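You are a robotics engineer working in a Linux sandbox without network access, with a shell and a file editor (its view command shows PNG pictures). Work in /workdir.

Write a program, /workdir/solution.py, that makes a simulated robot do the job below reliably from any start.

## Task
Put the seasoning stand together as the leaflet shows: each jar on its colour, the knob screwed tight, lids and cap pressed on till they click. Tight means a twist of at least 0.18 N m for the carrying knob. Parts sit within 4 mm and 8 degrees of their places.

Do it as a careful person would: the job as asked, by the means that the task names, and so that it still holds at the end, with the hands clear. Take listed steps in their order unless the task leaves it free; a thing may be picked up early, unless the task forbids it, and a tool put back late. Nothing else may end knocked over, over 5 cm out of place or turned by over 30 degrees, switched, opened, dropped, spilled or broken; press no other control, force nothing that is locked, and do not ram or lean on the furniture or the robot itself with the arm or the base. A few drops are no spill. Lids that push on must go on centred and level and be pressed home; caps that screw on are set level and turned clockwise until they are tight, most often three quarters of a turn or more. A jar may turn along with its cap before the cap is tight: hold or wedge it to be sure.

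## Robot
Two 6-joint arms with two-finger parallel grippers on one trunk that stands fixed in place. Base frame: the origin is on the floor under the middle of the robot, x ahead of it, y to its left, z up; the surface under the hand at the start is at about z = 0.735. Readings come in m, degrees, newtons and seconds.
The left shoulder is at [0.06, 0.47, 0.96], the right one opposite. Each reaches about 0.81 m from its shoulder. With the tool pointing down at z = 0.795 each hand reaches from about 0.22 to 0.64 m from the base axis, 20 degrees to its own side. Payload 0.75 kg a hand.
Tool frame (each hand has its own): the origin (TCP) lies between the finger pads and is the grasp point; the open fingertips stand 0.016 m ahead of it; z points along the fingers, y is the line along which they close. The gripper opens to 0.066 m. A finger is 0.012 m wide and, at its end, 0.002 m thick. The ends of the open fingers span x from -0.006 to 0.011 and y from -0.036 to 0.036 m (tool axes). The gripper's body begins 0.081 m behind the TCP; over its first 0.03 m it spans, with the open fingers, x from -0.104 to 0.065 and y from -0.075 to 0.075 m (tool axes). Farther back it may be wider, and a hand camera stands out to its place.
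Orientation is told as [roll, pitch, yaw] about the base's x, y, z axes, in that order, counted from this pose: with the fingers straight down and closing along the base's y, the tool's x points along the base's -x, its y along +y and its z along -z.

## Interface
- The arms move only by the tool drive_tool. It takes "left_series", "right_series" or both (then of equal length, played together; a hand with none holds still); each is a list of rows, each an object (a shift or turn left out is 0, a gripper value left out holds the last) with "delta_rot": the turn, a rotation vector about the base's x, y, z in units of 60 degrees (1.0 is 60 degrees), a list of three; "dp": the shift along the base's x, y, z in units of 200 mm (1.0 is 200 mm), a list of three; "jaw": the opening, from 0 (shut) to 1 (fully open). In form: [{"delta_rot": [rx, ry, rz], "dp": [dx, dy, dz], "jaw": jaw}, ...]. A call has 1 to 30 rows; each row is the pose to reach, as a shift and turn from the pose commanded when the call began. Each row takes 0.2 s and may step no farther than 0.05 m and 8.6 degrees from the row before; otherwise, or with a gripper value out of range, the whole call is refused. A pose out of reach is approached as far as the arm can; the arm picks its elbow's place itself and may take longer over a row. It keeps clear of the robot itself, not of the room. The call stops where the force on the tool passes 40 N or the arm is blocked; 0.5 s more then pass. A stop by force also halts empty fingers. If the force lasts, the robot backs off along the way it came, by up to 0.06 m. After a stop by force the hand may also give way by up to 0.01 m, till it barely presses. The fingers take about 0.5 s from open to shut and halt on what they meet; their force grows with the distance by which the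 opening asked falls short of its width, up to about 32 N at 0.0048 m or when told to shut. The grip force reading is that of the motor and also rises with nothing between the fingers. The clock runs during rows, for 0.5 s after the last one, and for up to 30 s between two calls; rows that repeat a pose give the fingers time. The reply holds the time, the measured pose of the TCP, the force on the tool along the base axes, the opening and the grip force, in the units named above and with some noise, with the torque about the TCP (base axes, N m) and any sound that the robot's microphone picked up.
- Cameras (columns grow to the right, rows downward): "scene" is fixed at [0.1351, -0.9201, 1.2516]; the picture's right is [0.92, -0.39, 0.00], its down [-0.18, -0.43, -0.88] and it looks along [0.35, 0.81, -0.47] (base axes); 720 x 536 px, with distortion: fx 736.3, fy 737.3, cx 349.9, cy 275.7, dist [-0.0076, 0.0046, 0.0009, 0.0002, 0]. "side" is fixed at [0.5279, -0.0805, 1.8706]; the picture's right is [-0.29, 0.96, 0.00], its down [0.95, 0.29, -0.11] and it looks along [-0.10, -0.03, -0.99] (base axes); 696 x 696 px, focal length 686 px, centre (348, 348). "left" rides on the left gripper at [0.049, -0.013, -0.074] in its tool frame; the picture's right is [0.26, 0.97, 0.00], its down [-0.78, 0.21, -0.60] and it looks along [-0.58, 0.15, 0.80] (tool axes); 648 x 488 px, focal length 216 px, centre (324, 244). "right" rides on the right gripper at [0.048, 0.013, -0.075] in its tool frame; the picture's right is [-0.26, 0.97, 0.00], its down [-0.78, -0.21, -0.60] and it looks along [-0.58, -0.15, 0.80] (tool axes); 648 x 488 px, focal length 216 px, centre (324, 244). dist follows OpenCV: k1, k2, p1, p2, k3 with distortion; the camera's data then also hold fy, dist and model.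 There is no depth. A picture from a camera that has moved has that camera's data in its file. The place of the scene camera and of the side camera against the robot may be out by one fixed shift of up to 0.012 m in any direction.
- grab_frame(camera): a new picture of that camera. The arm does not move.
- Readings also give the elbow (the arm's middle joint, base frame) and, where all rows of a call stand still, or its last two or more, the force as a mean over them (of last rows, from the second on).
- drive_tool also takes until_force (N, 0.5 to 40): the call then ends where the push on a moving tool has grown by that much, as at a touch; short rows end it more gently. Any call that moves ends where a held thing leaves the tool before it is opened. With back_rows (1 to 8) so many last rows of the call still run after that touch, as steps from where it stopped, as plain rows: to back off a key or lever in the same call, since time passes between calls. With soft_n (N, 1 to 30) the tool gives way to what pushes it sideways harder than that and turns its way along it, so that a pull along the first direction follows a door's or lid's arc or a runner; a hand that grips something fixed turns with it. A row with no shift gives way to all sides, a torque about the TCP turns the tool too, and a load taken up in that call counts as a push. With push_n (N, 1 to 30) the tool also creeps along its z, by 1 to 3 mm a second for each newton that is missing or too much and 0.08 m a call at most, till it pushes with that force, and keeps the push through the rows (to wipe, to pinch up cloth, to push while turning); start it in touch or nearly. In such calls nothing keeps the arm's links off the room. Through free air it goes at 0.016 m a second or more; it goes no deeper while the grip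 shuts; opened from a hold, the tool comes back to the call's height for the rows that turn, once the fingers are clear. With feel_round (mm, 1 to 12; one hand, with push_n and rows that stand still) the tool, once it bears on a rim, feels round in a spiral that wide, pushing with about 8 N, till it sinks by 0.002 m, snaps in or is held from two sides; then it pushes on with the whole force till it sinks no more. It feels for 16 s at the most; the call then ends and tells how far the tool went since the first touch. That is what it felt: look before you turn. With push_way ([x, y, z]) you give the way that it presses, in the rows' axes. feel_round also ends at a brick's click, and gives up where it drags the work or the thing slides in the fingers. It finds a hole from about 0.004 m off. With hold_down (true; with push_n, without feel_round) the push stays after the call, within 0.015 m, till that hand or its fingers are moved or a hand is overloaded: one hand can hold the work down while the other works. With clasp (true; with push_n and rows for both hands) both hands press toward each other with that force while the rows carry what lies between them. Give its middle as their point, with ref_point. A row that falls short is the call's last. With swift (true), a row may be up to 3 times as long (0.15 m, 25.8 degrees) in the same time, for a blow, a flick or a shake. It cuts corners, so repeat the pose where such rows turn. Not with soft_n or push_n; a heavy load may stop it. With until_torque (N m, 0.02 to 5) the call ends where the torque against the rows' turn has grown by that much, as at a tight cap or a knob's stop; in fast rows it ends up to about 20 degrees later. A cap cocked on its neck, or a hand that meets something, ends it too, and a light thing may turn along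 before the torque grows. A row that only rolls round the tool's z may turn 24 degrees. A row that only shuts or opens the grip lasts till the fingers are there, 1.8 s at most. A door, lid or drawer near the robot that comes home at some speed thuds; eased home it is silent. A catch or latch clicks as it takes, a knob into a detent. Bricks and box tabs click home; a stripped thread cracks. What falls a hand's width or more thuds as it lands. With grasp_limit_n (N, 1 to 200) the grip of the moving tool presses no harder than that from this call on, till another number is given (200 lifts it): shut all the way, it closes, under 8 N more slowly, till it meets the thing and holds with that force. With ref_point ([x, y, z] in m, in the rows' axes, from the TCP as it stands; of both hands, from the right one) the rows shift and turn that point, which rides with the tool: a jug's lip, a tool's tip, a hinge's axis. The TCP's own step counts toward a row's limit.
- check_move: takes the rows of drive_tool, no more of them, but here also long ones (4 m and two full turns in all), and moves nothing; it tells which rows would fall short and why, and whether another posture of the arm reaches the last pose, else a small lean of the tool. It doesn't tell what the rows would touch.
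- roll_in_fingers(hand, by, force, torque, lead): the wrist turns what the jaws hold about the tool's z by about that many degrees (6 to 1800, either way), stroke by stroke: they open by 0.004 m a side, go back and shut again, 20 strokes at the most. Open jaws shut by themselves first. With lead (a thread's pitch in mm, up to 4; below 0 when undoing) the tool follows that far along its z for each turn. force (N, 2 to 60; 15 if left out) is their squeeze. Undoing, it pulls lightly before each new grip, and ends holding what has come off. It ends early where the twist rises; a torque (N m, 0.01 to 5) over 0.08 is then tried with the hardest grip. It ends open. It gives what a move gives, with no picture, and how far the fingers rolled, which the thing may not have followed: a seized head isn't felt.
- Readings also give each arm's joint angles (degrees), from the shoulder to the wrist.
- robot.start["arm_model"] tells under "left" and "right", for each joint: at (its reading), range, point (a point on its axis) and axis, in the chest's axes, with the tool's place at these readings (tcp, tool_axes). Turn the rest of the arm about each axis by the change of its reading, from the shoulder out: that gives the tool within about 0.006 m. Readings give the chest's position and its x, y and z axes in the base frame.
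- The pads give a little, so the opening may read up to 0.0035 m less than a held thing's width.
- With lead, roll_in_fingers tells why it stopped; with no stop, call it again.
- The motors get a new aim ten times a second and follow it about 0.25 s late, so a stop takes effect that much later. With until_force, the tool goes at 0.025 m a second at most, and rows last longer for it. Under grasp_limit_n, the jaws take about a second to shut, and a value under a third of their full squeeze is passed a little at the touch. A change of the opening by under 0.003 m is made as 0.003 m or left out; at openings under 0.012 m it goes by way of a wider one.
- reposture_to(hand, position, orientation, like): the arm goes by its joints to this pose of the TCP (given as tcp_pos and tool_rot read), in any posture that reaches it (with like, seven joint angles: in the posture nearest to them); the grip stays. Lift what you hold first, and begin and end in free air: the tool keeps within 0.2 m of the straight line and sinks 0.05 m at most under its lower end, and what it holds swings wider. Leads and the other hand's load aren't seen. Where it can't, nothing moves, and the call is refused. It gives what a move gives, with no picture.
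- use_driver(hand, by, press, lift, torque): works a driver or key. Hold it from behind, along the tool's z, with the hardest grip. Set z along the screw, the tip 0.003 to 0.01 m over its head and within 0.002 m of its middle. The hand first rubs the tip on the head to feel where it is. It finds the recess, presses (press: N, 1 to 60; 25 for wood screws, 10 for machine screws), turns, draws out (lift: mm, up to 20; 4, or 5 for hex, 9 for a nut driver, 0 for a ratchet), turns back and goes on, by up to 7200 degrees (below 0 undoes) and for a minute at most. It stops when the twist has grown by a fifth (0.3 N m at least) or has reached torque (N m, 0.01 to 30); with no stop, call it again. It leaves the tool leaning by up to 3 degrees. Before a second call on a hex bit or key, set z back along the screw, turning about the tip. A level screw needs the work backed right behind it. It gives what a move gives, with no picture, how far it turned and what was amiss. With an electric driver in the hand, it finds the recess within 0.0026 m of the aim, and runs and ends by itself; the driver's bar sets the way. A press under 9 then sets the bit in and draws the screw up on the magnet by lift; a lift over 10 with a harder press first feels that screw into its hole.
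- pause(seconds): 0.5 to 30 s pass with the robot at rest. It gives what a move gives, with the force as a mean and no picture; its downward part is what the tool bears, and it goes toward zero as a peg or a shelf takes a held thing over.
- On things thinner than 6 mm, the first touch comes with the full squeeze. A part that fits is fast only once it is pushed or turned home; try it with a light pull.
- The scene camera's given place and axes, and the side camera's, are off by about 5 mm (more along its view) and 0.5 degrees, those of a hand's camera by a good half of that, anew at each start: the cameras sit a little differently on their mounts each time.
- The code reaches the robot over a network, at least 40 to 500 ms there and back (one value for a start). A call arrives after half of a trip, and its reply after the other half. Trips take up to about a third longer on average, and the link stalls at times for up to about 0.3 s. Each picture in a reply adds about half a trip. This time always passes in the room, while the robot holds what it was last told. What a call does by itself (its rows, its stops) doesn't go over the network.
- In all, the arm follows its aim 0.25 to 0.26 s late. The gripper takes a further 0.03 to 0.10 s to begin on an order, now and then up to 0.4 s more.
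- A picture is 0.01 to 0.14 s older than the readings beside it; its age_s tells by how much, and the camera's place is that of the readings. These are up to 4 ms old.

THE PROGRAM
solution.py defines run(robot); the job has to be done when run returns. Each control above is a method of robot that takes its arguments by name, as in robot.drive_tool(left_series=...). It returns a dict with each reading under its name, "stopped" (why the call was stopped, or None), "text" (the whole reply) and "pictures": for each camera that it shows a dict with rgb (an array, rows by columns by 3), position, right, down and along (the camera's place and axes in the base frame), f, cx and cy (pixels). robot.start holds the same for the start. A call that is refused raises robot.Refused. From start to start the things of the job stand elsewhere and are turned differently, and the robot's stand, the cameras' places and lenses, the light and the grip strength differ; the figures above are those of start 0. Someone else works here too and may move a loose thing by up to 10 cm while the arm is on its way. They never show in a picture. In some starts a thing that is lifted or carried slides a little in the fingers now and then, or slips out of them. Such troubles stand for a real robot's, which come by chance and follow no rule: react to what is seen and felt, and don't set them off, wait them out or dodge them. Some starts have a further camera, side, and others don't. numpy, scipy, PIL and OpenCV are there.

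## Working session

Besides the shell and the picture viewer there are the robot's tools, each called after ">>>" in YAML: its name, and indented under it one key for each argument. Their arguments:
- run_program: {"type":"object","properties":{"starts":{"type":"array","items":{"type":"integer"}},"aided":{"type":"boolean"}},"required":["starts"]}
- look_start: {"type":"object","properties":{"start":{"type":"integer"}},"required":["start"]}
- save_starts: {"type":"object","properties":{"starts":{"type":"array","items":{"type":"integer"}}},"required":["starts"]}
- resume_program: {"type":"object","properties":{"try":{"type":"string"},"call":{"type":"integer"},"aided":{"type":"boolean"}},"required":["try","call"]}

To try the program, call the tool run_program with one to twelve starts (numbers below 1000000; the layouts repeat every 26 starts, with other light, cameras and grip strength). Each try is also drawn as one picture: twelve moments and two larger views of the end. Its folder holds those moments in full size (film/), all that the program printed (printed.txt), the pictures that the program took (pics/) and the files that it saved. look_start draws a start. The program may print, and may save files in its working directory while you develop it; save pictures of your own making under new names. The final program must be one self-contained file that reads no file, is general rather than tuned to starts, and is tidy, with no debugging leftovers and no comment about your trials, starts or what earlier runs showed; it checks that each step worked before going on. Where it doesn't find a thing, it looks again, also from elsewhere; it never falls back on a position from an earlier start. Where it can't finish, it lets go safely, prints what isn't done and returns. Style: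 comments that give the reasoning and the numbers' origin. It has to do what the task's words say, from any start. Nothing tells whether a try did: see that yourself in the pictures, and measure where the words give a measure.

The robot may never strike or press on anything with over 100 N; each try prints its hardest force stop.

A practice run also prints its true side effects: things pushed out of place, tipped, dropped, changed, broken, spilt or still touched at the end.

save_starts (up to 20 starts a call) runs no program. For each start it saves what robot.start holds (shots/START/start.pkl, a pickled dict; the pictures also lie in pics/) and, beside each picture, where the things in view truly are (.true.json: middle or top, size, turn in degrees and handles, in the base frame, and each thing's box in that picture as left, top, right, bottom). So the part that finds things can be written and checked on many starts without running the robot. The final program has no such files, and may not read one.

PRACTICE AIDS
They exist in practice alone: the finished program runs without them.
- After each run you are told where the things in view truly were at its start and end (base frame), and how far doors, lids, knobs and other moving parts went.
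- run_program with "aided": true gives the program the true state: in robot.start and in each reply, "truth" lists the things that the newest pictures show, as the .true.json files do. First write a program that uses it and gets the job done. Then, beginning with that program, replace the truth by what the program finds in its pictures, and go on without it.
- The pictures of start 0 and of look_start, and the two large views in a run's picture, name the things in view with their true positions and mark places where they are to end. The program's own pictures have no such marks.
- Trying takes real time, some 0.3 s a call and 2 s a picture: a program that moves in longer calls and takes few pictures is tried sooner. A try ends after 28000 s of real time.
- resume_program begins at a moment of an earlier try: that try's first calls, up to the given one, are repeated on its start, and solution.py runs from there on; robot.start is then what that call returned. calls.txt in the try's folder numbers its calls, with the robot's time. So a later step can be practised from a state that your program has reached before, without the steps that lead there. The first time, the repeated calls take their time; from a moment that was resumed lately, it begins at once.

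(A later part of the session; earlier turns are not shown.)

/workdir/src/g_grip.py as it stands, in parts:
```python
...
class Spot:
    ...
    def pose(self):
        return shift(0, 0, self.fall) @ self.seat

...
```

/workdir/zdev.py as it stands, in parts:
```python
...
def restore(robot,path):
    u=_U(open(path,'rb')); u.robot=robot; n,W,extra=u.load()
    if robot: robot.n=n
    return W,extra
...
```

```bash
cd /workdir && cat src/k_job.py zdev.py zlog.py; cat ev.sh lg.sh mk.sh; ls runs | tail -20
```

```text
# ---------------------------------------------------------------- the job

def leaflet(world):
    """The steps in the leaflet's order: which parts would do, and where one of them goes.

    The hands lean in from the robot's side, so within a step the far places are filled first.
    """
    def named(name):
        return [thing for thing in world.things if thing.name.startswith(name)]

    def on_stud(height, play, fall):
        return Spot(world.base, shift(0, 0, height * MM), (Mouth(world.base, (0, 0, STUD_TOP), play),), fall * MM)

    def on_top(name, height, rim, play):
        return Spot(*named(name), shift(0, 0, height * MM), (Mouth(*named(name), (0, 0, rim), play),), 1 * MM)

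    jars = ("peanut", "pickle", "chilli", "sugar")
    return [(named("spacer"), on_stud(BASE_TOP, 0.5, 2)), (named("plate"), on_stud(PLATE_FOOT, 0.5, 0)),
            (named("knob"), on_stud(60, 0.5, 0)),  # the thread takes at this height
            *[(named(jar), stand_hole(world, WELLS[jar], (1.5, 0.7))) for jar in jars],
            *[(named("lid"), on_top(jar, 62, 70, 1.5)) for jar in jars],
            *[(named("spoon"), stand_hole(world, SPOON_HOLES[k], (1.6, 0.7))) for k in (2, 0, 3, 1)],
            (named("pot"), stand_hole(world, POT_HOLE, (1.8, 1.0))), (named("cap"), on_top("pot", 62.5, 70.5, 0.6))]


@contextmanager
def supposing(places):
    """For thinking ahead: the parts are at these places for a while (None: out of the way)."""
    real = {thing: thing.place for thing in places}
    try:
        for thing, place in places.items():
            thing.place = place
        yield
    finally:
        for thing, place in real.items():
            thing.place = place


def loose_parts(world):
    return [thing for thing in world.known()[3:] if thing not in world.stand and thing.kind is not SPOON]


def shut_in(world, steps):
    """The parts behind the stand that it would make much harder to take by the time that their turn comes."""
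    def ease(thing):
        with supposing({thing: behind[thing]}):
            spot = Spot(thing, inverse(thing.pose) @ squared(thing.kind, thing.pose))
            return min(best_hold(world, thing, arm, grip, spot)[0] for arm in world.arms for grip in GRIPS[thing.kind])

    local = {thing: apply(inverse(world.base.pose), thing.middle) for thing in loose_parts(world)}
    behind, later = {thing: thing.place for thing, (x, y, _) in local.items() if x > 40 * MM and abs(y) < 220 * MM}, {}
    with supposing(dict.fromkeys(world.things[2:])):
        now = {thing: ease(thing) for thing in behind}
        for parts, goal in steps:
            later.update({thing: ease(thing) for thing in parts if thing in behind and thing not in later})
            next(part for part in parts if part.place is None).place = goal.seat
    return [thing for thing in behind if later[thing] > now[thing] + 1.5]


def in_the_way(world, thing, goal, cost):
    """A loose neighbour of a part or its goal without which the move would be far easier, or None."""
    def distance(other):
        return min(np.linalg.norm(other.middle - thing.middle), goal.distance(other))

    for other in sorted((other for other in loose_parts(world) if other is not thing), key=distance)[:5]:
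        with supposing({other: None}):
            if plan_move(world, thing, goal).cost < min(cost, NO_WAY) - 8:
                return other
    return None


def front_spot(world, thing):
    """A free place to keep a part, toward the hand that reaches the stand better.

    It should leave room round the other parts: 80 mm, and 170 mm for those that lie, as a hand comes at them aslant.
    """
    def cost(spot):
        near = sum(max((0.17 if other.pose[2, 2] < 0.5 else 0.08) - np.linalg.norm((other.middle - spot.pose[:3, 3])[:2]), 0)
                   for other in loose_parts(world) if other is not thing)
        return abs(spot.pose[1, 3] - np.copysign(0.16, world.base.pose[1, 3])) + near * thing.kind.height / (10 * MM)

    return min(parking_spots(world, thing, [np.eye(3)]), key=cost)


def empty_hands(world):
    """Put down what a hand still holds, on the free place that it reaches best."""
    for arm in world.arms:
        thing = arm.held
        if thing and arm.width > arm.held_width / 2:
            glide(arm, shift(0, 0, np.clip(MAT_TOP + 85 * MM - thing.pose[2, 3], 0, 60 * MM)) @ arm.true_pose(), touching=True)
            min((Carry(world, thing, spot) for spot in stop_overs(world, thing)), key=lambda carry: carry.cost).set_down()
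        elif thing:
            thing.holder, thing.place, arm.held = None, thing.pose, None
            arm.drive.weigh(0)
            arm.grip(arm.held_opening)
            back_off(arm)


def recover(world, trouble, goal):
    """Free the hands and find what has been lost, so that the step can be planned anew."""
    lost = set()
    for _ in range(4):
        print(f"Setback: {trouble}")
        lost |= set(trouble.lost)
        try:
            empty_hands(world)
            for thing in sorted(lost, key=world.things.index):
                if thing is world.base:
                    world.jostle(10 * MM)
                    look_round(world, STATIONS[:2])
                else:
                    find_again(world, thing, [goal] if goal else [])
                lost.remove(thing)
            return
        except Missed as more:
            trouble = more
    raise trouble


def bring(world, parts, goal, shifts=2):
    """Get one of the parts to a spot, whatever goes wrong on the way. Gives the part, or None.

    Up to so many neighbours may be shifted to make room.
    """
    barred, searched = [], False
    for _ in range(12):
        move, known = None, [part for part in parts if part.place is not None]
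        there = [part for part in known if goal.distance(part) < 25 * MM]
        if there and goal.holds(there[0]):
            return there[0]
        moves = {part: plan_move(world, part, goal, barred) for part in there or known}
        thing = min(moves, key=lambda part: moves[part].cost, default=None)
        other = thing and shifts and moves[thing].cost > 14 and in_the_way(world, thing, goal, moves[thing].cost)
        try:
            if other:
                shifts -= 1
                bring(world, [other], front_spot(world, other), shifts)
            elif thing and moves[thing].cost < NO_WAY:
                move = moves[thing]
                take(world, thing, move)
                Carry(world, thing, move.to).set_down()
                if move.to is goal and not goal.mouths:
                    return thing
            elif not searched:
                searched = True
                raise Missed(f"no {parts[0].name} is known within reach", *parts)
            else:
                break
        except Missed as trouble:
            barred += [(move.arm, id(move.grip))] if move else []
            recover(world, trouble, goal)
    return None


def tighten(world, knob):
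    for _ in range(4):
        try:
            screw(world, knob)
        except Missed as trouble:
            recover(world, trouble, None)
        if knob.fast or knob.place is None:
            break
    return knob.fast


def assemble(world, steps, done):
    """Work through the steps, noting each part that is in place, till all are done or one can't be."""
    for thing in shut_in(world, steps) if not done else ():
        if thing.place is not None and thing.middle[0] > world.base.pose[0, 3]:
            bring(world, [thing], front_spot(world, thing))
    for parts, goal in steps[len(done):]:
        thing = bring(world, [part for part in parts if part not in done], goal)
        if not thing or thing.kind is KNOB and not tighten(world, thing):
            return
        done.append(thing)


def main(robot):
    world = World(robot)
    survey(world)
    assemble(world, leaflet(world), [])
    for arm in world.arms:
        rest(world, arm)


# ================= development harness =================
import pickle,time,os,traceback
np.set_printoptions(linewidth=200,suppress=True,precision=1)
SC=np.r_[[MM]*3,[DEG]*3]
class Rec:
    def __init__(s,robot): s.r=robot; s.start=robot.start; s.Refused=robot.Refused; s.n=0; s.log=[]; s.truth=robot.start.get('truth'); s.t0=time.time()
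    def __getattr__(s,k):
        if k.startswith('__'): raise AttributeError(k)
        def call(**kw):
            out=getattr(s.r,k)(**kw); s.n+=1
            if out.get('truth'): s.truth=out['truth']
            s.log.append((s.n,k,kw,{a:b for a,b in out.items() if a not in('pictures','text')}))
            if s.n>1700: raise KeyboardInterrupt
            if out.get('stopped'): log('   STOP',out['stopped'][:110])
            for l in out.get('text','').split('\n'):
                if k!='grab_frame' and not any(l.startswith(p) for p in ('t:','left_','right_','chest','left joints','right joints','stopped','stops so far')) and l.strip(): log('   >',l[:200])
            return out
        return call
def overlay(W,view,things,k=1.5):
    im=cv2.resize(view.rgb[...,::-1],None,fx=k,fy=k,interpolation=cv2.INTER_CUBIC)
    for t,col in zip(things,[(255,255,0),(255,0,255),(0,255,255),(0,0,255),(0,255,0)]*9):
        P,T=visible_edges(view,t.seen(),W.covers(view,t),spacing=5)
        for u in (view.project(P)+0.5)*k-0.5: cv2.circle(im,(int(u[0]*16),int(u[1]*16)),13,col,-1,cv2.LINE_AA,4)
    return im
def snap(W,view,tag=''):
    im=overlay(W,view,list(view.fits)); cv2.putText(im,'%d %s '%(W.robot.n,tag)+' '.join('%s %.2f'%(t.name,f.share) for t,f in view.fits.items()),(5,22),0,0.7,(255,255,255),2)
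    cv2.imwrite('s%04d.jpg'%W.robot.n,im[:560],[1,88])
class _P(pickle.Pickler):
    def persistent_id(s,o):
        if isinstance(o,Rec): return 'robot'
        if isinstance(o,Kind): return next(k for k,v in KINDS.items() if v is o)
        if isinstance(o,type) and o.__name__ in ('World','Arm','Drive','Thing','Mouth','Spot'): return 'class '+o.__name__
class _U(pickle.Unpickler):
    def persistent_load(s,p): return s.robot if p=='robot' else globals()[p[6:]] if p.startswith('class ') else KINDS[p]
def save(W,name,extra=None):
    with open(name+'.state','wb') as f: _P(f).dump((W.robot.n,W,extra))
KINDS=dict(bench=BENCH,base=BASE,plate=PLATE,spacer=SPACER,knob=KNOB,sugar=JAR,chilli=JAR,pickle=JAR,peanut=JAR,lid=LID,pot=POT,cap=CAP,spoon=SPOON)
def restore(robot,path):
    u=_U(open(path,'rb')); u.robot=robot; n,W,extra=u.load()
    if robot: robot.n=n
    return W,extra
def named(W,n): return next(t for t in W.things if t.name==n)
def tell(W,n):
    for t in W.robot.truth:
        if n in t['name']: print('    truth',t['name'],np.array(t['centre'])/MM,'tilt',t['tilt'],'yaw',t['yaw'])
_look=World.look
def _look2(W,a,*th):
    v=_look(W,a,*th); snap(W,v); return v
World.look=_look2
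def inhand(t):
    p=t.place; return 'foot %s axis %s'%(p[:3,3]/MM,np.arcsin(p[:3,2])/DEG)
def rel(W,t):
    p=inverse(W.base.pose if t is not W.base else W.bench.pose)@t.pose; return '%s foot %s tilt %s'%(t.name,p[:3,3]/MM,np.arcsin(p[:2,2])/DEG)+(' yaw %.1f'%(np.arctan2(p[1,0],p[0,0])/DEG) if t.kind in (PLATE,SPOON,BASE) else '')
def desc(t,m):
    if m.arm is None: return 'NONE'
    T=t.pose@m.tool; q=m.arm.joints_for(T); gp=apply(m.grip.pose,GRIP_POINT)
    return '%s(z%.1f): %s at%s pitch %d q%s op %d cost %.1f to %s z%.1f'%(t.name,t.pose[2,2],m.arm.side,(gp/MM).round(),round(np.arcsin(-m.grip.pose[2,0])/DEG),(q/DEG).round(),m.opening/MM,m.cost,(m.to.pose[:3,3]/MM).round(),m.to.pose[2,2])
_F=[None]
def log(*a):
    if _F[0] is None: _F[0]=open('log.txt','w')
    print(_R[0].n,*a,file=_F[0],flush=True)
_R=[None]; STAT=[]
def wrap_fn(owner,name,before=None,after=None):
    f=owner[name] if isinstance(owner,dict) else getattr(owner,name)
    def g(*a,**k):
        if before: before(*a,**k)
        r=f(*a,**k)
        if after: after(r,*a,**k)
        return r
    if isinstance(owner,dict): owner[name]=g
    else: setattr(owner,name,g)
G=globals()
def truth_of(W,t):
    T=[x for x in (W.robot.truth or []) if t.name.split()[0] in x['name'] and ('lid' in x['name'])==(t.kind is LID)]
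    if not T: return ''
    x=min(T,key=lambda x:np.linalg.norm(x['centre']-t.middle)); return ' TRUE d%s tilt %s yaw %s'%(((x['centre']-t.middle)/MM).round(),x['tilt'],x['yaw'])
wrap_fn(G,'take',lambda W,t,m:log('TAKE',desc(t,m)),lambda r,W,t,m:log('  held',inhand(t),m.arm.width))
wrap_fn(G,'locate',None,lambda r,W,t,*a:log('LOCATE',t.name,r,*([(t.middle/MM).round(),'axis',t.pose[:3,2].round(2).tolist(),truth_of(W,t)] if r else [])))
wrap_fn(Search,'best',None,lambda r,S,*a:log('  best',S.thing.name,'%.2f'%r[0]))
wrap_fn(G,'shut_in',None,lambda r,W,s:log('EARLY',*[t.name for t in r]))
def _rec(W,tr,g):
    log('RECOVER',tr,[t.name for t in tr.lost]); STAT.append(1)
    if len(STAT)>5: raise KeyboardInterrupt
wrap_fn(G,'recover',_rec)
wrap_fn(Carry,'__init__',None,None)
wrap_fn(Carry,'approach',lambda c:log('  carry cost %.1f q'%c.cost,(c.arm.joints_for(c.tool(c.spot.pose[:3,3]))/DEG).round(),'op',round(c.opening/MM)))
def _off(c,m): return (c.thing.pose[:3,3]-m.place)/MM
_M=[None]
wrap_fn(Carry,'enter',lambda c,m:_M.__setitem__(0,m),lambda r,c,m:log('  in',m.on.name,_off(c,m),inhand(c.thing)))
wrap_fn(Carry,'hover',None,lambda r,c,m,a:log('    hover',_off(c,m),'tilt',np.arcsin(c.thing.pose[:2,2])/DEG))
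wrap_fn(Carry,'move',None,lambda r,c,*a,**k:log('      sunk',_off(c,_M[0]),'F',c.arm.force.round()))
wrap_fn(Carry,'press',None,lambda r,c:log('  press',r,_off(c,_M[0]),'F',c.arm.force.round()))
wrap_fn(Carry,'let_go',None,lambda r,c:log('  DONE',rel(c.world,c.thing),'|',rel(c.world,c.world.base),truth_of(c.world,c.thing)))
wrap_fn(Wrench,'stroke',None,lambda r,w:log('   stroke',r,'went %d'%((w.high-w.angle())/DEG),rel(w.world,w.knob),'|',rel(w.world,w.world.plate)[-8:],'|',rel(w.world,w.world.base)))
wrap_fn(World,'look',None,lambda v,W,a,*th:log('        look',' '.join('%s %d/%d'%(t.name,f.share*100,f.count) for t,f in v.fits.items())))
_DONE=[]
wrap_fn(G,'bring',lambda W,p,g:(save(W,'b%04d'%W.robot.n,[t and t.name for t in _DONE]),log('BRING',p[0].name)),None)
RESUME=None
def run(robot):
    R=_R[0]=Rec(robot); W=None
    try:
        if RESUME:
            W,names=restore(R,RESUME); _DONE.extend(n and named(W,n) for n in names)
            for a in W.arms: a.read(robot.start)
        else:
            W=World(R); survey(W)
        assemble(W,leaflet(W),_DONE)
        for a in W.arms: rest(W,a)
    except BaseException: log(traceback.format_exc()); print(traceback.format_exc()[-400:])
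    pickle.dump(R.log,open('log.pkl','wb')); print('done',sum(map(bool,_DONE)),'calls',R.n,'real',round(time.time()-R.t0),'cpu',round(time.process_time()))
#!/bin/bash
# ev.sh RUN [to] : compact events
awk -v b=${2:-9999} -v a=${3:-0} '$1<=b && $1>=a' /workdir/runs/$1/log.txt | grep -E "^[0-9]+ (TAKE|RECOVER|EARLY [a-z]|  DONE|   STOP|   >|  press|LOCATE .* False|Trace)" | grep -v "heard: snap" | sed -E 's/ +/ /g; s/\. / /g; s/\.\]/]/g; s/\[ /[/g; s/ tilt \[0 0\]//; s/stopped in row //; s/\(the readings.*//; s/; the commanded.*//; s/ op [0-9]+//; s/ at\[0 0 / @/; s/\| base foot/|B/; s/approached as far as the arm can//; s/TRUE d/T/; s/ yaw -?[0-9]+\.0$//' | cut -c1-${W:-135}
#!/bin/bash
# lg.sh RUN [from to] [all]
f=/workdir/runs/$1/log.txt
if [ -z "$2" ]; then grep -E "^[0-9]+ (TAKE|RECOVER|EARLY|  DONE|   STOP|   >|  press)" $f | cut -c1-${W:-170}
else awk -v a=$2 -v b=$3 '$1>=a && $1<=b' $f | cut -c1-${W:-170}; fi
#!/bin/bash
cd /workdir; cat src/[a-y]_*.py zdev.py "$@" > solution.py; python -m py_compile solution.py && wc -l solution.py
016_start13
016_start14
016_start2
016_start3
016_start6
016_start7
017_start0
018_start26
018_start28
018_start30
018_start32
018_start33
018_start35
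018_start36
018_start38
018_start39
018_start41
018_start43
018_start47
019_start38
```

```bash
cd /workdir && for r in 018_start38 018_start35 018_start28; do echo == $r; ./ev.sh $r | head -40; ls runs/$r/*.state | xargs -n1 basename | tr '\n' ' '; echo; done
```

```text
== 018_start38
45 EARLY cap
45 TAKE cap(z1.0): right @13] pitch 28 q[40 63 46 -5 42 10] cost 6.2 to [290 -120 735] z1.0
62 DONE cap foot [-186.7 -56.8 -9.1] tilt [-0.2 0.8] |B [0.4 0.7 0 ] yaw 0.0 
62 TAKE spacer(z1.0): right @19] pitch 14 q[30 36 96 -3 35 -0] cost 2.5 to [484 -66 766] z1.0
88 DONE spacer foot [0.6 -0 19.5] tilt [-0.4 -0.3] |B [-0.3 0.1 0 ] yaw -0.0 T[-1 11 0] tilt 0
88 TAKE plate(z1.0): left at[-35 104 4] pitch 5 q[-15 43 81 -1 51 -15] cost 2.2 to [484 -67 794] z1.0
113 DONE plate foot [0.7 -0.6 49.5] tilt [-0 -0] yaw -0.1 |B [0.4 -0.1 0 ] yaw 0.0 T[-1 9 -0] tilt 0
113 TAKE knob(z0.1): right @50] pitch 90 q[21 59 51 17 75 -41] cost 10.2 to [258 -32 752] z0.0
130 DONE knob foot [-226.5 28.4 2.9] tilt [45 44.8] |B [0.5 0.2 0 ] yaw -0.0 T[-3 6 -1] tilt 84
130 TAKE knob(z0.1): left @79] pitch -50 q[-45 47 84 -47 56 117] cost 5.1 to [484 -66 805] z1.0
156 DONE knob foot [-0.1 -0 59.9] tilt [0.3 -0.2] |B [-0.2 0 0 ] yaw 0.0 T[-0 10 1] tilt 0
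299 STOP 3 (right hand): the torque grew by the amount asked
305 STOP 5 (right hand): the torque grew by the amount asked
308 TAKE peanut jar(z1.0): right @58] pitch 0 q[18 39 80 -0 62 -14] cost 4.9 to [335 -60 735] z1.0
325 DONE peanut jar foot [-144.6 6.8 -9.7] tilt [0.5 -0.1] |B [-4.6 -5.6 0 ] yaw 0.2 T[-1 6 -0] tilt 0
325 TAKE peanut jar(z1.0): left @58] pitch 28 q[-62 41 82 -0 28 -4] cost 2.9 to [514 -15 758] z1.0
352 DONE peanut jar foot [34.5 56.2 9.1] tilt [-0.3 0.3] |B [-5.4 -5.8 0 ] yaw 0.1 T[-2 10 1] tilt 0
352 TAKE pickle jar(z1.0): right @58] pitch 14 q[9 29 99 -2 38 8] cost 2.3 to [512 -127 758] z1.0
399 DONE pickle jar foot [34.2 -56.3 9.4] tilt [-0.1 -0.4] |B [-5.6 -6 0 ] yaw 0.1 T[-0 9 1] tilt 0
399 TAKE chilli jar(z-0.0): right @58] pitch -66 q[55 22 134 -59 34 99] cost 6.6 to [443 -15 758] z1.0
580 DONE chilli jar foot [-36.2 55.8 9.4] tilt [0.3 -0.3] |B [-1.9 -3 0 ] yaw -0.4 T[-3 6 1] tilt 0
580 TAKE sugar jar(z1.0): right @58] pitch 0 q[6 19 115 -0 44 4] cost 2.0 to [445 -123 758] z1.0
633 DONE sugar jar foot [-33.4 -56.1 9.8] tilt [-1.3 -0.2] |B [-3.1 -5.2 0 ] yaw -0.2 T[0 19 0] tilt 0
633 TAKE lid 4(z1.0): right @20] pitch 7 q[2 50 66 0 57 -1] cost 5.9 to [335 -60 735] z1.0
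648 DONE lid 4 foot [-144.8 17.5 -10.1] tilt [-0.1 -0.2] |B [-2.8 -5.4 0 ] yaw -0.2 T[-1 16 -0] tilt 0
648 TAKE lid 4(z1.0): left @20] pitch 21 q[-61 47 78 -0 33 -4] cost 3.8 to [515 -26 817] z1.0
676 RECOVER the lid 4 doesn't go in []
684 DONE lid 4 foot [-142 15.9 -10.5] tilt [2.5 -0.2] |B [-2.8 -5.3 0 ] yaw -0.3 T[-1 17 -0] tilt 0
684 TAKE lid 4(z1.0): left @20] pitch 28 q[-61 45 84 -4 23 -1] cost 3.8 to [505 -22 817] z1.0
790 RECOVER the lid 4 doesn't go in []
797 DONE lid 4 foot [-143.2 16.8 -10.4] tilt [1.7 0.6] |B [-2.7 -5.3 0 ] yaw -0.3 T[1 17 -0] tilt 0
797 TAKE lid 4(z1.0): left @20] pitch 35 q[-68 46 85 42 28 -75] cost 4.6 to [505 -21 817] z1.0
899 RECOVER the lid 4 doesn't go in []
907 DONE lid 4 foot [-143 17.7 -9.9] tilt [0.4 0.4] |B [-2.2 -6 0 ] yaw -0.3 T[1 16 -1] tilt 0
907 TAKE lid 2(z1.0): right @20] pitch 21 q[15 47 74 1 38 -3] cost 4.4 to [501 -24 818] z1.0
940 press False [-0.2 -0.2 -10.9] F [-1 -0 2]
951 press False [1.5 -0.9 -10.1] F [4 4 -0]
962 press False [0.4 -1.6 -3.5] F [-8 -8 1]
967 RECOVER the base isn't seen where it was ['base', 'lid 2']
990 LOCATE lid 2 False
b0045.state b0062.state b0088.state b0113.state b0308.state b0352.state b0399.state b0580.state b0633.state 
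== 018_start35
37 TAKE spacer(z1.0): right @19] pitch 7 q[33 27 113 -4 31 -13] cost 2.4 to [482 -107 766] z1.0
59 DONE spacer foot [-0.8 -0.4 19.2] tilt [-0.1 -0.5] |B [-0.4 0.7 0 ] yaw -0.0 T[-0 1 1] tilt 0
59 TAKE plate(z1.0): left at[-35 104 4] pitch 15 q[-21 41 84 5 41 -28] cost 2.7 to [482 -107 794] z1.0
82 DONE plate foot [0.3 -0 50 ] tilt [0.2 -0.1] yaw -0.3 |B [-0.4 -1.2 0 ] yaw -0.1 T[1 2 -0] tilt 0
82 TAKE knob(z1.0): right @79] pitch 10 q[24 30 91 -3 49 7] cost 1.9 to [482 -108 805] z1.0
115 DONE knob foot [-0.1 -0.2 60.2] tilt [0.2 0.2] |B [0.3 -0.3 0 ] yaw 0.2 T[-1 1 1] tilt 0
251 STOP 23 (right hand): the torque grew by the amount asked
258 STOP 3 (right hand): the torque grew by the amount asked
261 TAKE peanut jar(z1.0): right @58] pitch 0 q[14 37 84 -3 60 -17] cost 5.5 to [335 -120 735] z1.0
276 DONE peanut jar foot [-146.7 -15.3 -9.9] tilt [0.9 0.2] |B [-0.1 -1.2 0 ] yaw -0.4 T[-3 -0 -0] tilt 0
276 TAKE peanut jar(z1.0): left @58] pitch 35 q[-64 50 68 2 28 -9] cost 3.7 to [520 -52 758] z1.0
307 DONE peanut jar foot [34.6 56.5 9.4] tilt [-0 0.2] |B [-0.1 -1.5 0 ] yaw -0.1 T[-2 1 1] tilt 0
307 TAKE pickle jar(z1.0): right @58] pitch 7 q[3 31 95 -2 47 1] cost 2.2 to [518 -164 758] z1.0
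336 DONE pickle jar foot [34.9 -55 10.6] tilt [0.8 -2.4] |B [-1.3 0 0 ] yaw -0.4 T[-0 -1 -1] tilt 0
336 TAKE chilli jar(z1.0): right @58] pitch 7 q[26 11 133 -1 30 -7] cost 2.5 to [448 -50 758] z1.0
400 DONE chilli jar foot [-33.6 58 9.7] tilt [-0.6 -1.4] |B [-0.5 -1.4 0 ] yaw -0.6 T[-1 -1 0] tilt 0
400 TAKE sugar jar(z-0.0): right @58] pitch 42 q[-36 55 75 37 86 39] cost 4.9 to [447 -162 758] z1.0
434 DONE sugar jar foot [-34.5 -55.5 9.9] tilt [-0.1 0.2] |B [0.2 -1.6 0 ] yaw -0.6 T[-1 0 0] tilt 0
434 TAKE lid 4(z1.0): right @19] pitch 14 q[-2 46 75 -2 45 -4] cost 3.3 to [518 -51 817] z1.0
462 press True [0.2 0.2 -7.3] F [5 6 -1]
465 DONE lid 4 foot [34.8 56.9 71.5] tilt [-0 0.7] |B [-0.2 -2.1 0 ] yaw -0.4 T[-2 0 1] tilt 0
465 TAKE lid 1(z1.0): right @20] pitch 7 q[13 51 65 -0 57 -5] cost 2.8 to [518 -166 818] z1.0
490 press True [0.1 0.6 -9.5] F [10 6 -1]
493 DONE lid 1 foot [36.3 -58.5 72.7] tilt [0.8 -1.6] |B [-2.7 -7.9 0 ] yaw -9.6 T[12 14 -0] tilt 0
493 TAKE lid 2(z1.0): right @19] pitch 14 q[21 57 56 -5 49 5] cost 3.3 to [455 -50 818] z1.0
603 RECOVER the lid 2 doesn't go in []
610 DONE lid 2 foot [-149 -72.8 -12.1] tilt [1 1.4] |B [-0.1 -1.5 0 ] yaw -0.3 T[-2 -1 2] tilt 0
610 TAKE lid 2(z1.0): right @20] pitch 0 q[48 32 107 -3 44 2] cost 2.7 to [444 -56 817] z1.0
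714 RECOVER the lid 2 doesn't go in []
721 DONE lid 2 foot [-147.9 -71.7 -14.4] tilt [-1.3 2.7] |B [-0.3 -1 0 ] yaw -0.5 T[-4 -2 4] tilt 0
721 TAKE lid 2(z1.0): right @20] pitch 7 q[48 29 113 -2 33 -29] cost 3.0 to [444 -55 817] z1.0
825 RECOVER the lid 2 doesn't go in []
832 DONE lid 2 foot [-148.9 -133.7 -13 ] tilt [2 1.7] |B [-0.2 -0.9 0 ] yaw -0.4 T[-3 -2 3] tilt 0
832 TAKE lid 2(z1.0): right @20] pitch -7 q[42 30 110 -4 49 -4] cost 3.0 to [444 -55 817] z1.0
898 press False [3.4 -1.3 -3.2] F [1 1 0]
909 press False [2.5 -1 -2.3] F [4 5 1]
919 STOP 3 (right hand): the force on the tool passed its limit at 40 N 
920 press False [4.9 -0.9 -2.3] F [10 12 4]
925 DONE lid 2 foot [-34.1 55.7 72.6] tilt [1.9 -5.9] |B [-0.8 0.1 0 ] yaw -0.4 T[-1 -1 4] tilt 9
925 TAKE lid 2(z1.0): right @20] pitch -7 q[49 52 48 -4 79 -74] cost 4.4 to [449 -50 818] z1.0
b0037.state b0059.state b0082.state b0261.state b0307.state b0336.state b0400.state b0434.state b0465.state b0493.state b0957.state 
== 018_start28
37 EARLY lid 2
37 TAKE lid 2(z1.0): right @20] pitch 35 q[44 64 45 -25 39 43] cost 4.9 to [290 180 735] z1.0
54 DONE lid 2 foot [-185.8 138.8 -10.3] tilt [0.1 -0.6] |B [0.6 0.8 0 ] yaw -0.0 T[-0 2 -0] tilt 0
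54 TAKE spacer(z1.0): right @19] pitch 28 q[58 35 106 -48 37 111] cost 4.0 to [481 40 766] z1.0
78 DONE spacer foot [-1 -0.2 19.2] tilt [-0 -0.7] |B [-0.3 0.3 0 ] yaw -0.0 T[1 5 1] tilt 0
78 TAKE plate(z1.0): left at[-35 104 4] pitch 0 q[-4 44 79 -1 58 -5] cost 2.0 to [481 39 794] z1.0
111 DONE plate foot [0.5 -0 49.7] tilt [-0.1 -0 ] yaw 0.0 |B [0.3 -0.4 0 ] yaw -0.1 T[1 5 -0] tilt 0
111 TAKE knob(z1.0): right @79] pitch 30 q[39 33 92 -9 24 16] cost 2.8 to [482 39 805] z1.0
131 DONE knob foot [0.4 0.2 59.8] tilt [0.3 0.2] |B [-0.1 0.2 0 ] yaw 0.0 T[-0 4 1] tilt 0
292 STOP 3 (left hand): the torque grew by the amount asked
300 STOP 14 (left hand): the torque grew by the amount asked
307 STOP 3 (left hand): the torque grew by the amount asked
310 TAKE peanut jar(z1.0): right @58] pitch 7 q[29 46 66 -1 58 -0] cost 4.3 to [335 0 735] z1.0
329 DONE peanut jar foot [-139.8 -48.6 -9.2] tilt [0.2 0.8] |B [-7.7 16.2 0 ] yaw 2.1 T[-0 6 -1] tilt 0
329 TAKE peanut jar(z1.0): left @58] pitch 14 q[-58 39 83 -2 44 1] cost 2.3 to [509 110 758] z1.0
360 DONE peanut jar foot [35.3 55.8 9.8] tilt [-0.5 -0.7] |B [-8.4 16.2 0 ] yaw 2.1 T[-1 7 0] tilt 0
360 TAKE pickle jar(z1.0): right @58] pitch 28 q[10 29 105 36 26 -65] cost 3.3 to [511 -2 758] z1.0
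401 DONE pickle jar foot [35.2 -56.1 9.4] tilt [-0.2 0.2] |B [-8.1 16.2 0 ] yaw 2.0 T[-1 6 1] tilt 0
401 TAKE chilli jar(z1.0): right @58] pitch 7 q[39 25 105 -8 40 -2] cost 4.0 to [335 -0 735] z1.0
419 DONE chilli jar foot [-142.3 -50.4 -11 ] tilt [2.2 1.2] |B [-7.6 16.2 0 ] yaw 2.1 T[-1 3 1] tilt 0
419 TAKE chilli jar(z1.0): left @58] pitch 7 q[-58 44 73 -2 56 -14] cost 2.1 to [439 109 758] z1.0
454 DONE chilli jar foot [-34 55.5 10 ] tilt [0.4 -0.8] |B [-7.8 15.7 0 ] yaw 2.1 T[-1 5 0] tilt 0
454 TAKE sugar jar(z-0.0): right @58] pitch -66 q[50 18 142 -61 32 110] cost 6.9 to [441 -3 758] z1.0
484 RECOVER the sugar jar doesn't go in []
492 DONE sugar jar foot [-161.9 -292.9 -9.3] tilt [0.1 -0.6] |B [-26.6 14 0 ] yaw -0.1 T[2 2 -1] tilt 0
492 TAKE sugar jar(z1.0): right @58] pitch 7 q[46 12 131 -1 28 0] cost 2.4 to [421 -4 758] z1.0
550 RECOVER the base isn't seen where it was ['base', 'base']
558 DONE sugar jar foot [-167.8 7.2 -9 ] tilt [0.8 -0.4] |B [-25 17.1 0 ] yaw -0.2 T[1 5 -1] tilt 0
563 TAKE sugar jar(z1.0): right @58] pitch 14 q[68 48 66 -3 50 9] cost 2.4 to [417 -1 758] z1.0
577 RECOVER the base isn't seen where it was ['base', 'base']
584 DONE sugar jar foot [-112.4 -174.7 -9.8] tilt [0.6 -0.7] |B [-32 17.1 0 ] yaw 0.3 T[2 5 -0] tilt 0
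589 TAKE sugar jar(z1.0): right @65] pitch 14 q[53 24 109 -3 31 10] cost 2.4 to [423 -3 758] z1.0
725 RECOVER the base isn't seen where it was ['base', 'base']
733 DONE sugar jar foot [-127.5 6.5 -3.7] tilt [1.8 -0.6] |B [-22.4 14.1 0 ] yaw -1.2 T[-7 10 -6] tilt 0
738 TAKE sugar jar(z1.0): right @58] pitch 21 q[66 47 69 -9 43 26] cost 2.6 to [419 -2 758] z1.0
810 RECOVER the base isn't seen where it was ['base', 'base']
818 DONE sugar jar foot [-117.2 1.3 -8.4] tilt [0.1 -0.6] |B [-30 22.8 0 ] yaw 0.6 T[-6 5 -2] tilt 0
823 TAKE sugar jar(z1.0): right @65] pitch 21 q[64 45 70 -3 41 5] cost 2.7 to [422 -1 758] z1.0
878 RECOVER the base isn't seen where it was ['base', 'base']
878 Traceback (most recent call last):
b0037.state b0054.state b0078.state b0111.state b0310.state b0360.state b0401.state b0454.state 
```

```bash
cd /workdir && W=120 ./lg.sh 018_start38 410 500 | grep -v "look" | head -60; W=120 ./lg.sh 018_start38 590 635
```

```text
415     hover [-0.7  0.1  2.3] tilt [0.  0.1]
416       sunk [-1.2  0.1 -5.1] F [-3. -6.  1.]
417   in plate [-0.  -0.2 -4.3] foot [-50.3  -1.   32.8] axis [ 66.1   1.1 -23.8]
424     hover [1.1 0.1 3.1] tilt [-1.  -0.2]
425       sunk [1.1 1.8 1.7] F [-2. -3.  2.]
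435     hover [ 0.5 -0.1  3. ] tilt [ 0.6 -0.4]
436       sunk [0.3 1.4 1.7] F [-4. -8.  3.]
445     hover [1.1 0.6 3.3] tilt [ 0.9 -0.5]
446       sunk [0.  2.1 2.3] F [-4. -8.  4.]
458     hover [ 1.  -0.   4.6] tilt [ 1.1 -0.4]
459       sunk [-0.1  1.9  1.9] F [-4. -6.  4.]
473     hover [1.6 1.6 7.7] tilt [ 0.2 -0.4]
474       sunk [ 0.  -0.  -2.5] F [ -5. -11.   3.]
475       sunk [ 0.1  0.1 -2.6] F [-5. -7.  4.]
483     hover [ 1.3 -0.   3.3] tilt [ 0.8 -0.5]
484       sunk [-0.2  1.8 -1.9] F [-4. -6.  2.]
485       sunk [-0.1  1.4 -2.9] F [-3. -0.  3.]
497     hover [ 0.7 -0.   3.9] tilt [ 1.8 -0.6]
498       sunk [ 0.5 -0.7 -1.3] F [-2. -3.  3.]
499       sunk [ 0.6  0.2 -2.1] F [-3. -3.  3.]
590         look base 0/0 plate 0/0 bench 98/245 sugar jar 81/162
590   held foot [ 3.1  0.6 66.6] axis [ -0.3  -0.7 -89.2] 0.0486
590   carry cost 0.4 q [43. 43. 70. -0. 67. -6.] op 66
592         look base 71/53 plate 93/497 bench 99/286 sugar jar 83/165
594         look base 71/29 plate 90/482 bench 99/277 sugar jar 83/163
594     hover [-0.4 -0.8  2.3] tilt [1.2 0.7]
595       sunk [-0.9 -0.7 -4.6] F [-7. -7. -1.]
596         look base 67/57 plate 92/464 bench 98/272 sugar jar 83/163
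596   in plate [ 1.3  0.1 -4.5] foot [ 3.5  1.1 66.5] axis [ -0.7  -1.3 -88.6]
600         look base 64/22 plate 90/446 bench 98/236 sugar jar 83/143
602         look base 70/22 plate 91/447 bench 98/236 sugar jar 82/152
606         look base 72/21 plate 90/452 bench 98/232 sugar jar 83/154
606     hover [ 0.5 -0.   2.5] tilt [-0.  -0.4]
607       sunk [0.9 1.  1.9] F [-1. -0.  2.]
608         look base 69/28 plate 91/455 bench 98/233 sugar jar 85/163
613         look base 65/33 plate 90/462 bench 98/235 sugar jar 83/163
615         look base 72/21 plate 90/453 bench 98/233 sugar jar 82/151
615     hover [ 0.4 -0.4  2.9] tilt [-0.  -0.2]
616       sunk [0.7 2.  0.9] F [-1.  0.  2.]
617         look base 73/30 plate 91/457 bench 98/232 sugar jar 84/163
620         look base 68/24 plate 91/453 bench 98/234 sugar jar 83/154
620     hover [0.5 0.3 2.3] tilt [-0.2 -0.4]
621       sunk [0.9 2.8 1.5] F [-1. -0.  2.]
622         look base 69/34 plate 90/467 bench 98/233 sugar jar 83/163
625         look base 67/25 plate 89/464 bench 98/234 sugar jar 83/163
625     hover [0.8 0.3 3.4] tilt [-0.2 -0.4]
626       sunk [-0.8  0.1 -2.1] F [-6. -6. -0.]
627       sunk [-0.7 -0.2 -3.9] F [-4. -5.  1.]
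628         look base 80/22 plate 91/435 bench 98/232 sugar jar 82/141
628   in base [-0.  -0.9 -4. ] foot [ 3.6  1.2 66.4] axis [ -0.7  -1.4 -88.5]
633         look base 79/38 plate 91/571 bench 98/314 sugar jar 88/110
633   DONE sugar jar foot [-33.4 -56.1   9.8] tilt [-1.3 -0.2] | base foot [-3.1 -5.2  0. ] tilt [0. 0.] yaw -0.2  TRUE 
633 BRING lid 1
633 TAKE lid 4(z1.0): right at[ 0.  0. 20.] pitch 7 q[ 2. 50. 66.  0. 57. -1.] op 30 cost 5.9 to [335. -60. 735.] z1.0
635         look base 0/0 plate 0/0 bench 99/153 lid 4 75/143
```

```bash
cd /workdir && export OMP_NUM_THREADS=1 OPENBLAS_NUM_THREADS=1 && cat dev.py && cat > q10.py <<'E'
from dev import *
import sys,glob
for f in sorted(glob.glob('runs/%s/b*.state'%sys.argv[1])):
    W,_=restore(None,f)
    print(f[-10:-6],'bench',(W.bench.pose[:3,3]/MM).round(1),'yaw %.2f'%(np.arctan2(W.bench.pose[1,0],W.bench.pose[0,0])/DEG))
    for a in W.arms:
        z=a.errors/Arm.DOUBT
        print('   ',a.side[0],'off',z[:6],'gain',z[6:12],'sag',z[12:15],'sh',z[21:27],'tool',z[27:])
E
python q10.py 018_start38
```

```text
import pickle,sys,glob
for f in sorted(glob.glob('/workdir/src/[a-y]_*.py')): exec(compile(open(f).read(),f,'exec'))
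np.set_printoptions(linewidth=200,suppress=True,precision=2)Traceback (most recent call last):
  File "/workdir/q10.py", line 4, in <module>
    W,_=restore(None,f)
        ^^^^^^^
NameError: name 'restore' is not defined
```

```bash
cd /workdir && export OMP_NUM_THREADS=1 OPENBLAS_NUM_THREADS=1 && cat rp.py | head -30; sed -i '1a exec(open("zdev.py").read())' q10.py; python q10.py 018_start38
```

```text
from dev import *
import dev,lib0,json,os,time
exec(open('/workdir/zdev.py').read(),dev.__dict__); dev.World.look=dev._look
from dev import *
def pic(d,n,cam):
    p=json.load(open(f'{d}/pics/{n:03d}_{cam}.json')); p['rgb']=cv2.imread(f'{d}/pics/{n:03d}_{cam}.png')[...,::-1]; return p
class Replay:
    "gives the logged pictures in turn; moves only advance to the readings of the next picture"
    def __init__(s,run):
        s.d=d='/workdir/runs/'+run; s.L=pickle.load(open(d+'/log.pkl','rb')); s.n=0
        s.start=pickle.load(open(d+'/start.pkl','rb')) if os.path.exists(d+'/start.pkl') else None
        s.shots=[l for l in s.L if l[1]=='grab_frame']
        s.num=dict(zip([l[0] for l in s.shots],sorted(k for k in (int(os.path.basename(f).split('_')[0]) for f in glob.glob(d+'/pics/*.json') if 'true' not in f) if k)))
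    def goto(s,W,l):
        a=getattr(W,l[2]['camera']); a.read([m for m in s.L if m[0]<l[0] and m[1]=='drive_tool' and a.side+'_series' in m[2]][-1][3]); s.n=l[0]; return a
    def grab_frame(s,camera): return {'pictures':{camera:pic(s.d,s.num[s.n],camera)}}
def start_of(R):
    # readings at the start were not logged: take the camera's place as the tool's
    st=dict(R.L[0][3]); st['pictures']={c:pic(R.d,0,c) for c in ('left','right','scene')}; return st
def replay_survey(run):
    R=Replay(run); R.start=start_of(R)
    for side in ('left','right'):   # seat the camera on the first picture of that hand instead
        l=next(l for l in R.shots if l[2]['camera']==side); R.start['pictures'][side]=pic(R.d,R.num[l[0]],side)
        R.start.update({k:v for k,v in [m for m in R.L if m[0]<l[0] and m[1]=='drive_tool' and side+'_series' in m[2]][-1][3].items() if k.startswith(side)})
    W=World(R)
    def lr(W,P,*a):
        V=[]
        for l in R.shots[:14 if run>"016" else 10]:
            v=W.look(R.goto(W,l)); V.append((v,inverse(W.bench.pose)@v.pose))
        for v,p in V: v.pose=W.bench.pose@p
0045 bench [484.1 -66.7 745. ] yaw -0.93
    l off [-0.4  0.2 -0.6  0.8  0.7 -0.4] gain [-0.2 -0.1  0.4 -0.1 -0.2 -0. ] sag [-0.1 -0.1  0.3] sh [ 1.9 -1.4 -0.9  0.4  0.4 -0.1] tool [-0.8 -0.2  1. ]
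    r off [-0.3 -0.2  0.2 -0.3 -0.1  0.6] gain [ 0.1 -0.2 -0.6 -0.1 -0.2 -0.1] sag [-0.2  0.2 -0.1] sh [-1.   0.5 -0.5  0.5  1.2 -0.1] tool [ 0.3  1.  -0.8]
0062 bench [483.5 -67.2 745. ] yaw -1.00
    l off [-0.4  0.2 -0.6  0.8  0.7 -0.4] gain [-0.2 -0.1  0.4 -0.1 -0.2 -0. ] sag [-0.1 -0.1  0.3] sh [ 1.9 -1.4 -0.8  0.4  0.4 -0.1] tool [-0.8 -0.2  1. ]
    r off [-0.3 -0.1  0.2 -0.3 -0.2  0.7] gain [ 0.2 -0.2 -0.5 -2.2 -0.2 -0.8] sag [-0.3  0.6  0.4] sh [-0.9  0.8 -0.3  0.7  0.9 -0.2] tool [ 1.1  0.3 -0.9]
0088 bench [484.  -66.9 745. ] yaw -1.05
    l off [-0.5  0.2 -0.6  0.8  0.7 -0.4] gain [-0.2 -0.1  0.4 -0.1 -0.2 -0. ] sag [-0.1 -0.1  0.3] sh [ 2.  -1.3 -0.9  0.4  0.4 -0.1] tool [-0.8 -0.2  1. ]
    r off [-0.3 -0.1  0.  -0.3 -0.1  0.7] gain [ 0.1 -0.1 -0.5 -2.1 -0.7 -0.8] sag [-0.2  0.5  0.1] sh [-1.   0.6 -0.6  0.5  0.9 -0.1] tool [ 1.3  0.5 -0.5]
0113 bench [482.5 -65.7 745. ] yaw -0.89
    l off [-0.5  0.1 -0.4  0.9  0.6 -0.4] gain [-0.3 -0.2  0.3 -0.1 -0.2  0.2] sag [-0.1  0.  -0. ] sh [ 2.2 -1.4 -0.4  0.5  0.8 -0.1] tool [-0.3 -0.8  0.6]
    r off [-0.2 -0.1  0.  -0.3 -0.1  0.7] gain [ 0.1 -0.1 -0.6 -2.2 -0.7 -0.9] sag [-0.2  0.6  0.1] sh [-1.1  0.6 -0.6  0.5  0.9 -0.1] tool [ 1.3  0.5 -0.5]
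0308 bench [482.9 -64.3 745. ] yaw -0.69
    l off [-0.5  0.  -0.2  1.   0.4 -0.5] gain [-0.1 -0.   0.3 -0.   0.1 -0.2] sag [-0.1  0.1 -0.4] sh [ 2.5 -1.4 -0.5  0.1  0.6 -0.1] tool [-0.6 -0.2 -0.4]
    r off [-0.1 -0.2 -0.1 -0.2  0.1  0.7] gain [-0.2 -0.  -0.6 -1.6 -1.  -0.4] sag [-0.1  0.3 -0.3] sh [-1.2  0.2 -1.3 -0.   0.8  0. ] tool [ 0.4 -0.  -0.2]
0352 bench [483.2 -64.9 745. ] yaw -0.78
    l off [-0.5 -0.  -0.2  1.   0.4 -0.6] gain [-0.2 -0.1  0.  -0.  -0.3 -0.2] sag [-0.   0.3 -0.3] sh [ 2.5 -1.5 -0.3  0.1  1.4 -0.1] tool [-0.7 -0.2 -0.4]
    r off [-0.2 -0.2 -0.1 -0.2  0.1  0.7] gain [-0.2 -0.  -0.5 -1.6 -0.9 -0.4] sag [-0.   0.3 -0.3] sh [-1.3  0.2 -1.4 -0.1  0.8  0. ] tool [ 0.3 -0.  -0.4]
0399 bench [483.5 -65.3 745. ] yaw -0.81
    l off [-0.5 -0.  -0.2  1.   0.4 -0.5] gain [-0.2 -0.1  0.  -0.  -0.3 -0.2] sag [-0.   0.3 -0.3] sh [ 2.7 -1.5 -0.3  0.1  1.4 -0.1] tool [-0.7 -0.2 -0.4]
    r off [-0.2 -0.2 -0.1 -0.2  0.1  0.7] gain [-0.2 -0.  -0.5 -1.6 -0.9 -0.5] sag [-0.1  0.4 -0.4] sh [-1.3 -0.  -1.4 -0.   0.7  0. ] tool [ 0.2  0.2 -0.3]
0580 bench [482.7 -64.9 745. ] yaw -0.83
    l off [-0.5 -0.  -0.2  1.   0.4 -0.6] gain [-0.2 -0.1  0.  -0.  -0.3 -0.2] sag [-0.   0.3 -0.3] sh [ 2.5 -1.4 -0.4  0.1  1.5 -0.1] tool [-0.7 -0.2 -0.5]
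    r off [-0.2 -0.1 -0.1 -0.2 -0.1  0.7] gain [-0.3  0.1 -0.5 -0.4 -0.5 -0.3] sag [-0.2  0.8 -0.1] sh [-1.6  0.2 -0.6  0.2  0.8 -0.1] tool [-0.1  0.1 -0.6]
0633 bench [482.6 -76.3 745. ] yaw -1.27
    l off [-0.6  0.  -0.2  1.   0.4 -0.6] gain [-0.2 -0.   0.2 -0.1 -0.2 -0.2] sag [-0.   0.4 -0.3] sh [ 3.5 -3.3 -0.2  0.1  1.4 -0.1] tool [-0.7 -0.3 -0.4]
    r off [-0.3 -0.1 -0.  -0.2 -0.1  0.7] gain [-0.2  0.1 -0.5 -0.3 -0.5 -0.3] sag [-0.   0.8 -0.1] sh [-2.4 -1.8 -0.7  0.   0.8 -0. ] tool [-0.2  0.1 -0.7]
```

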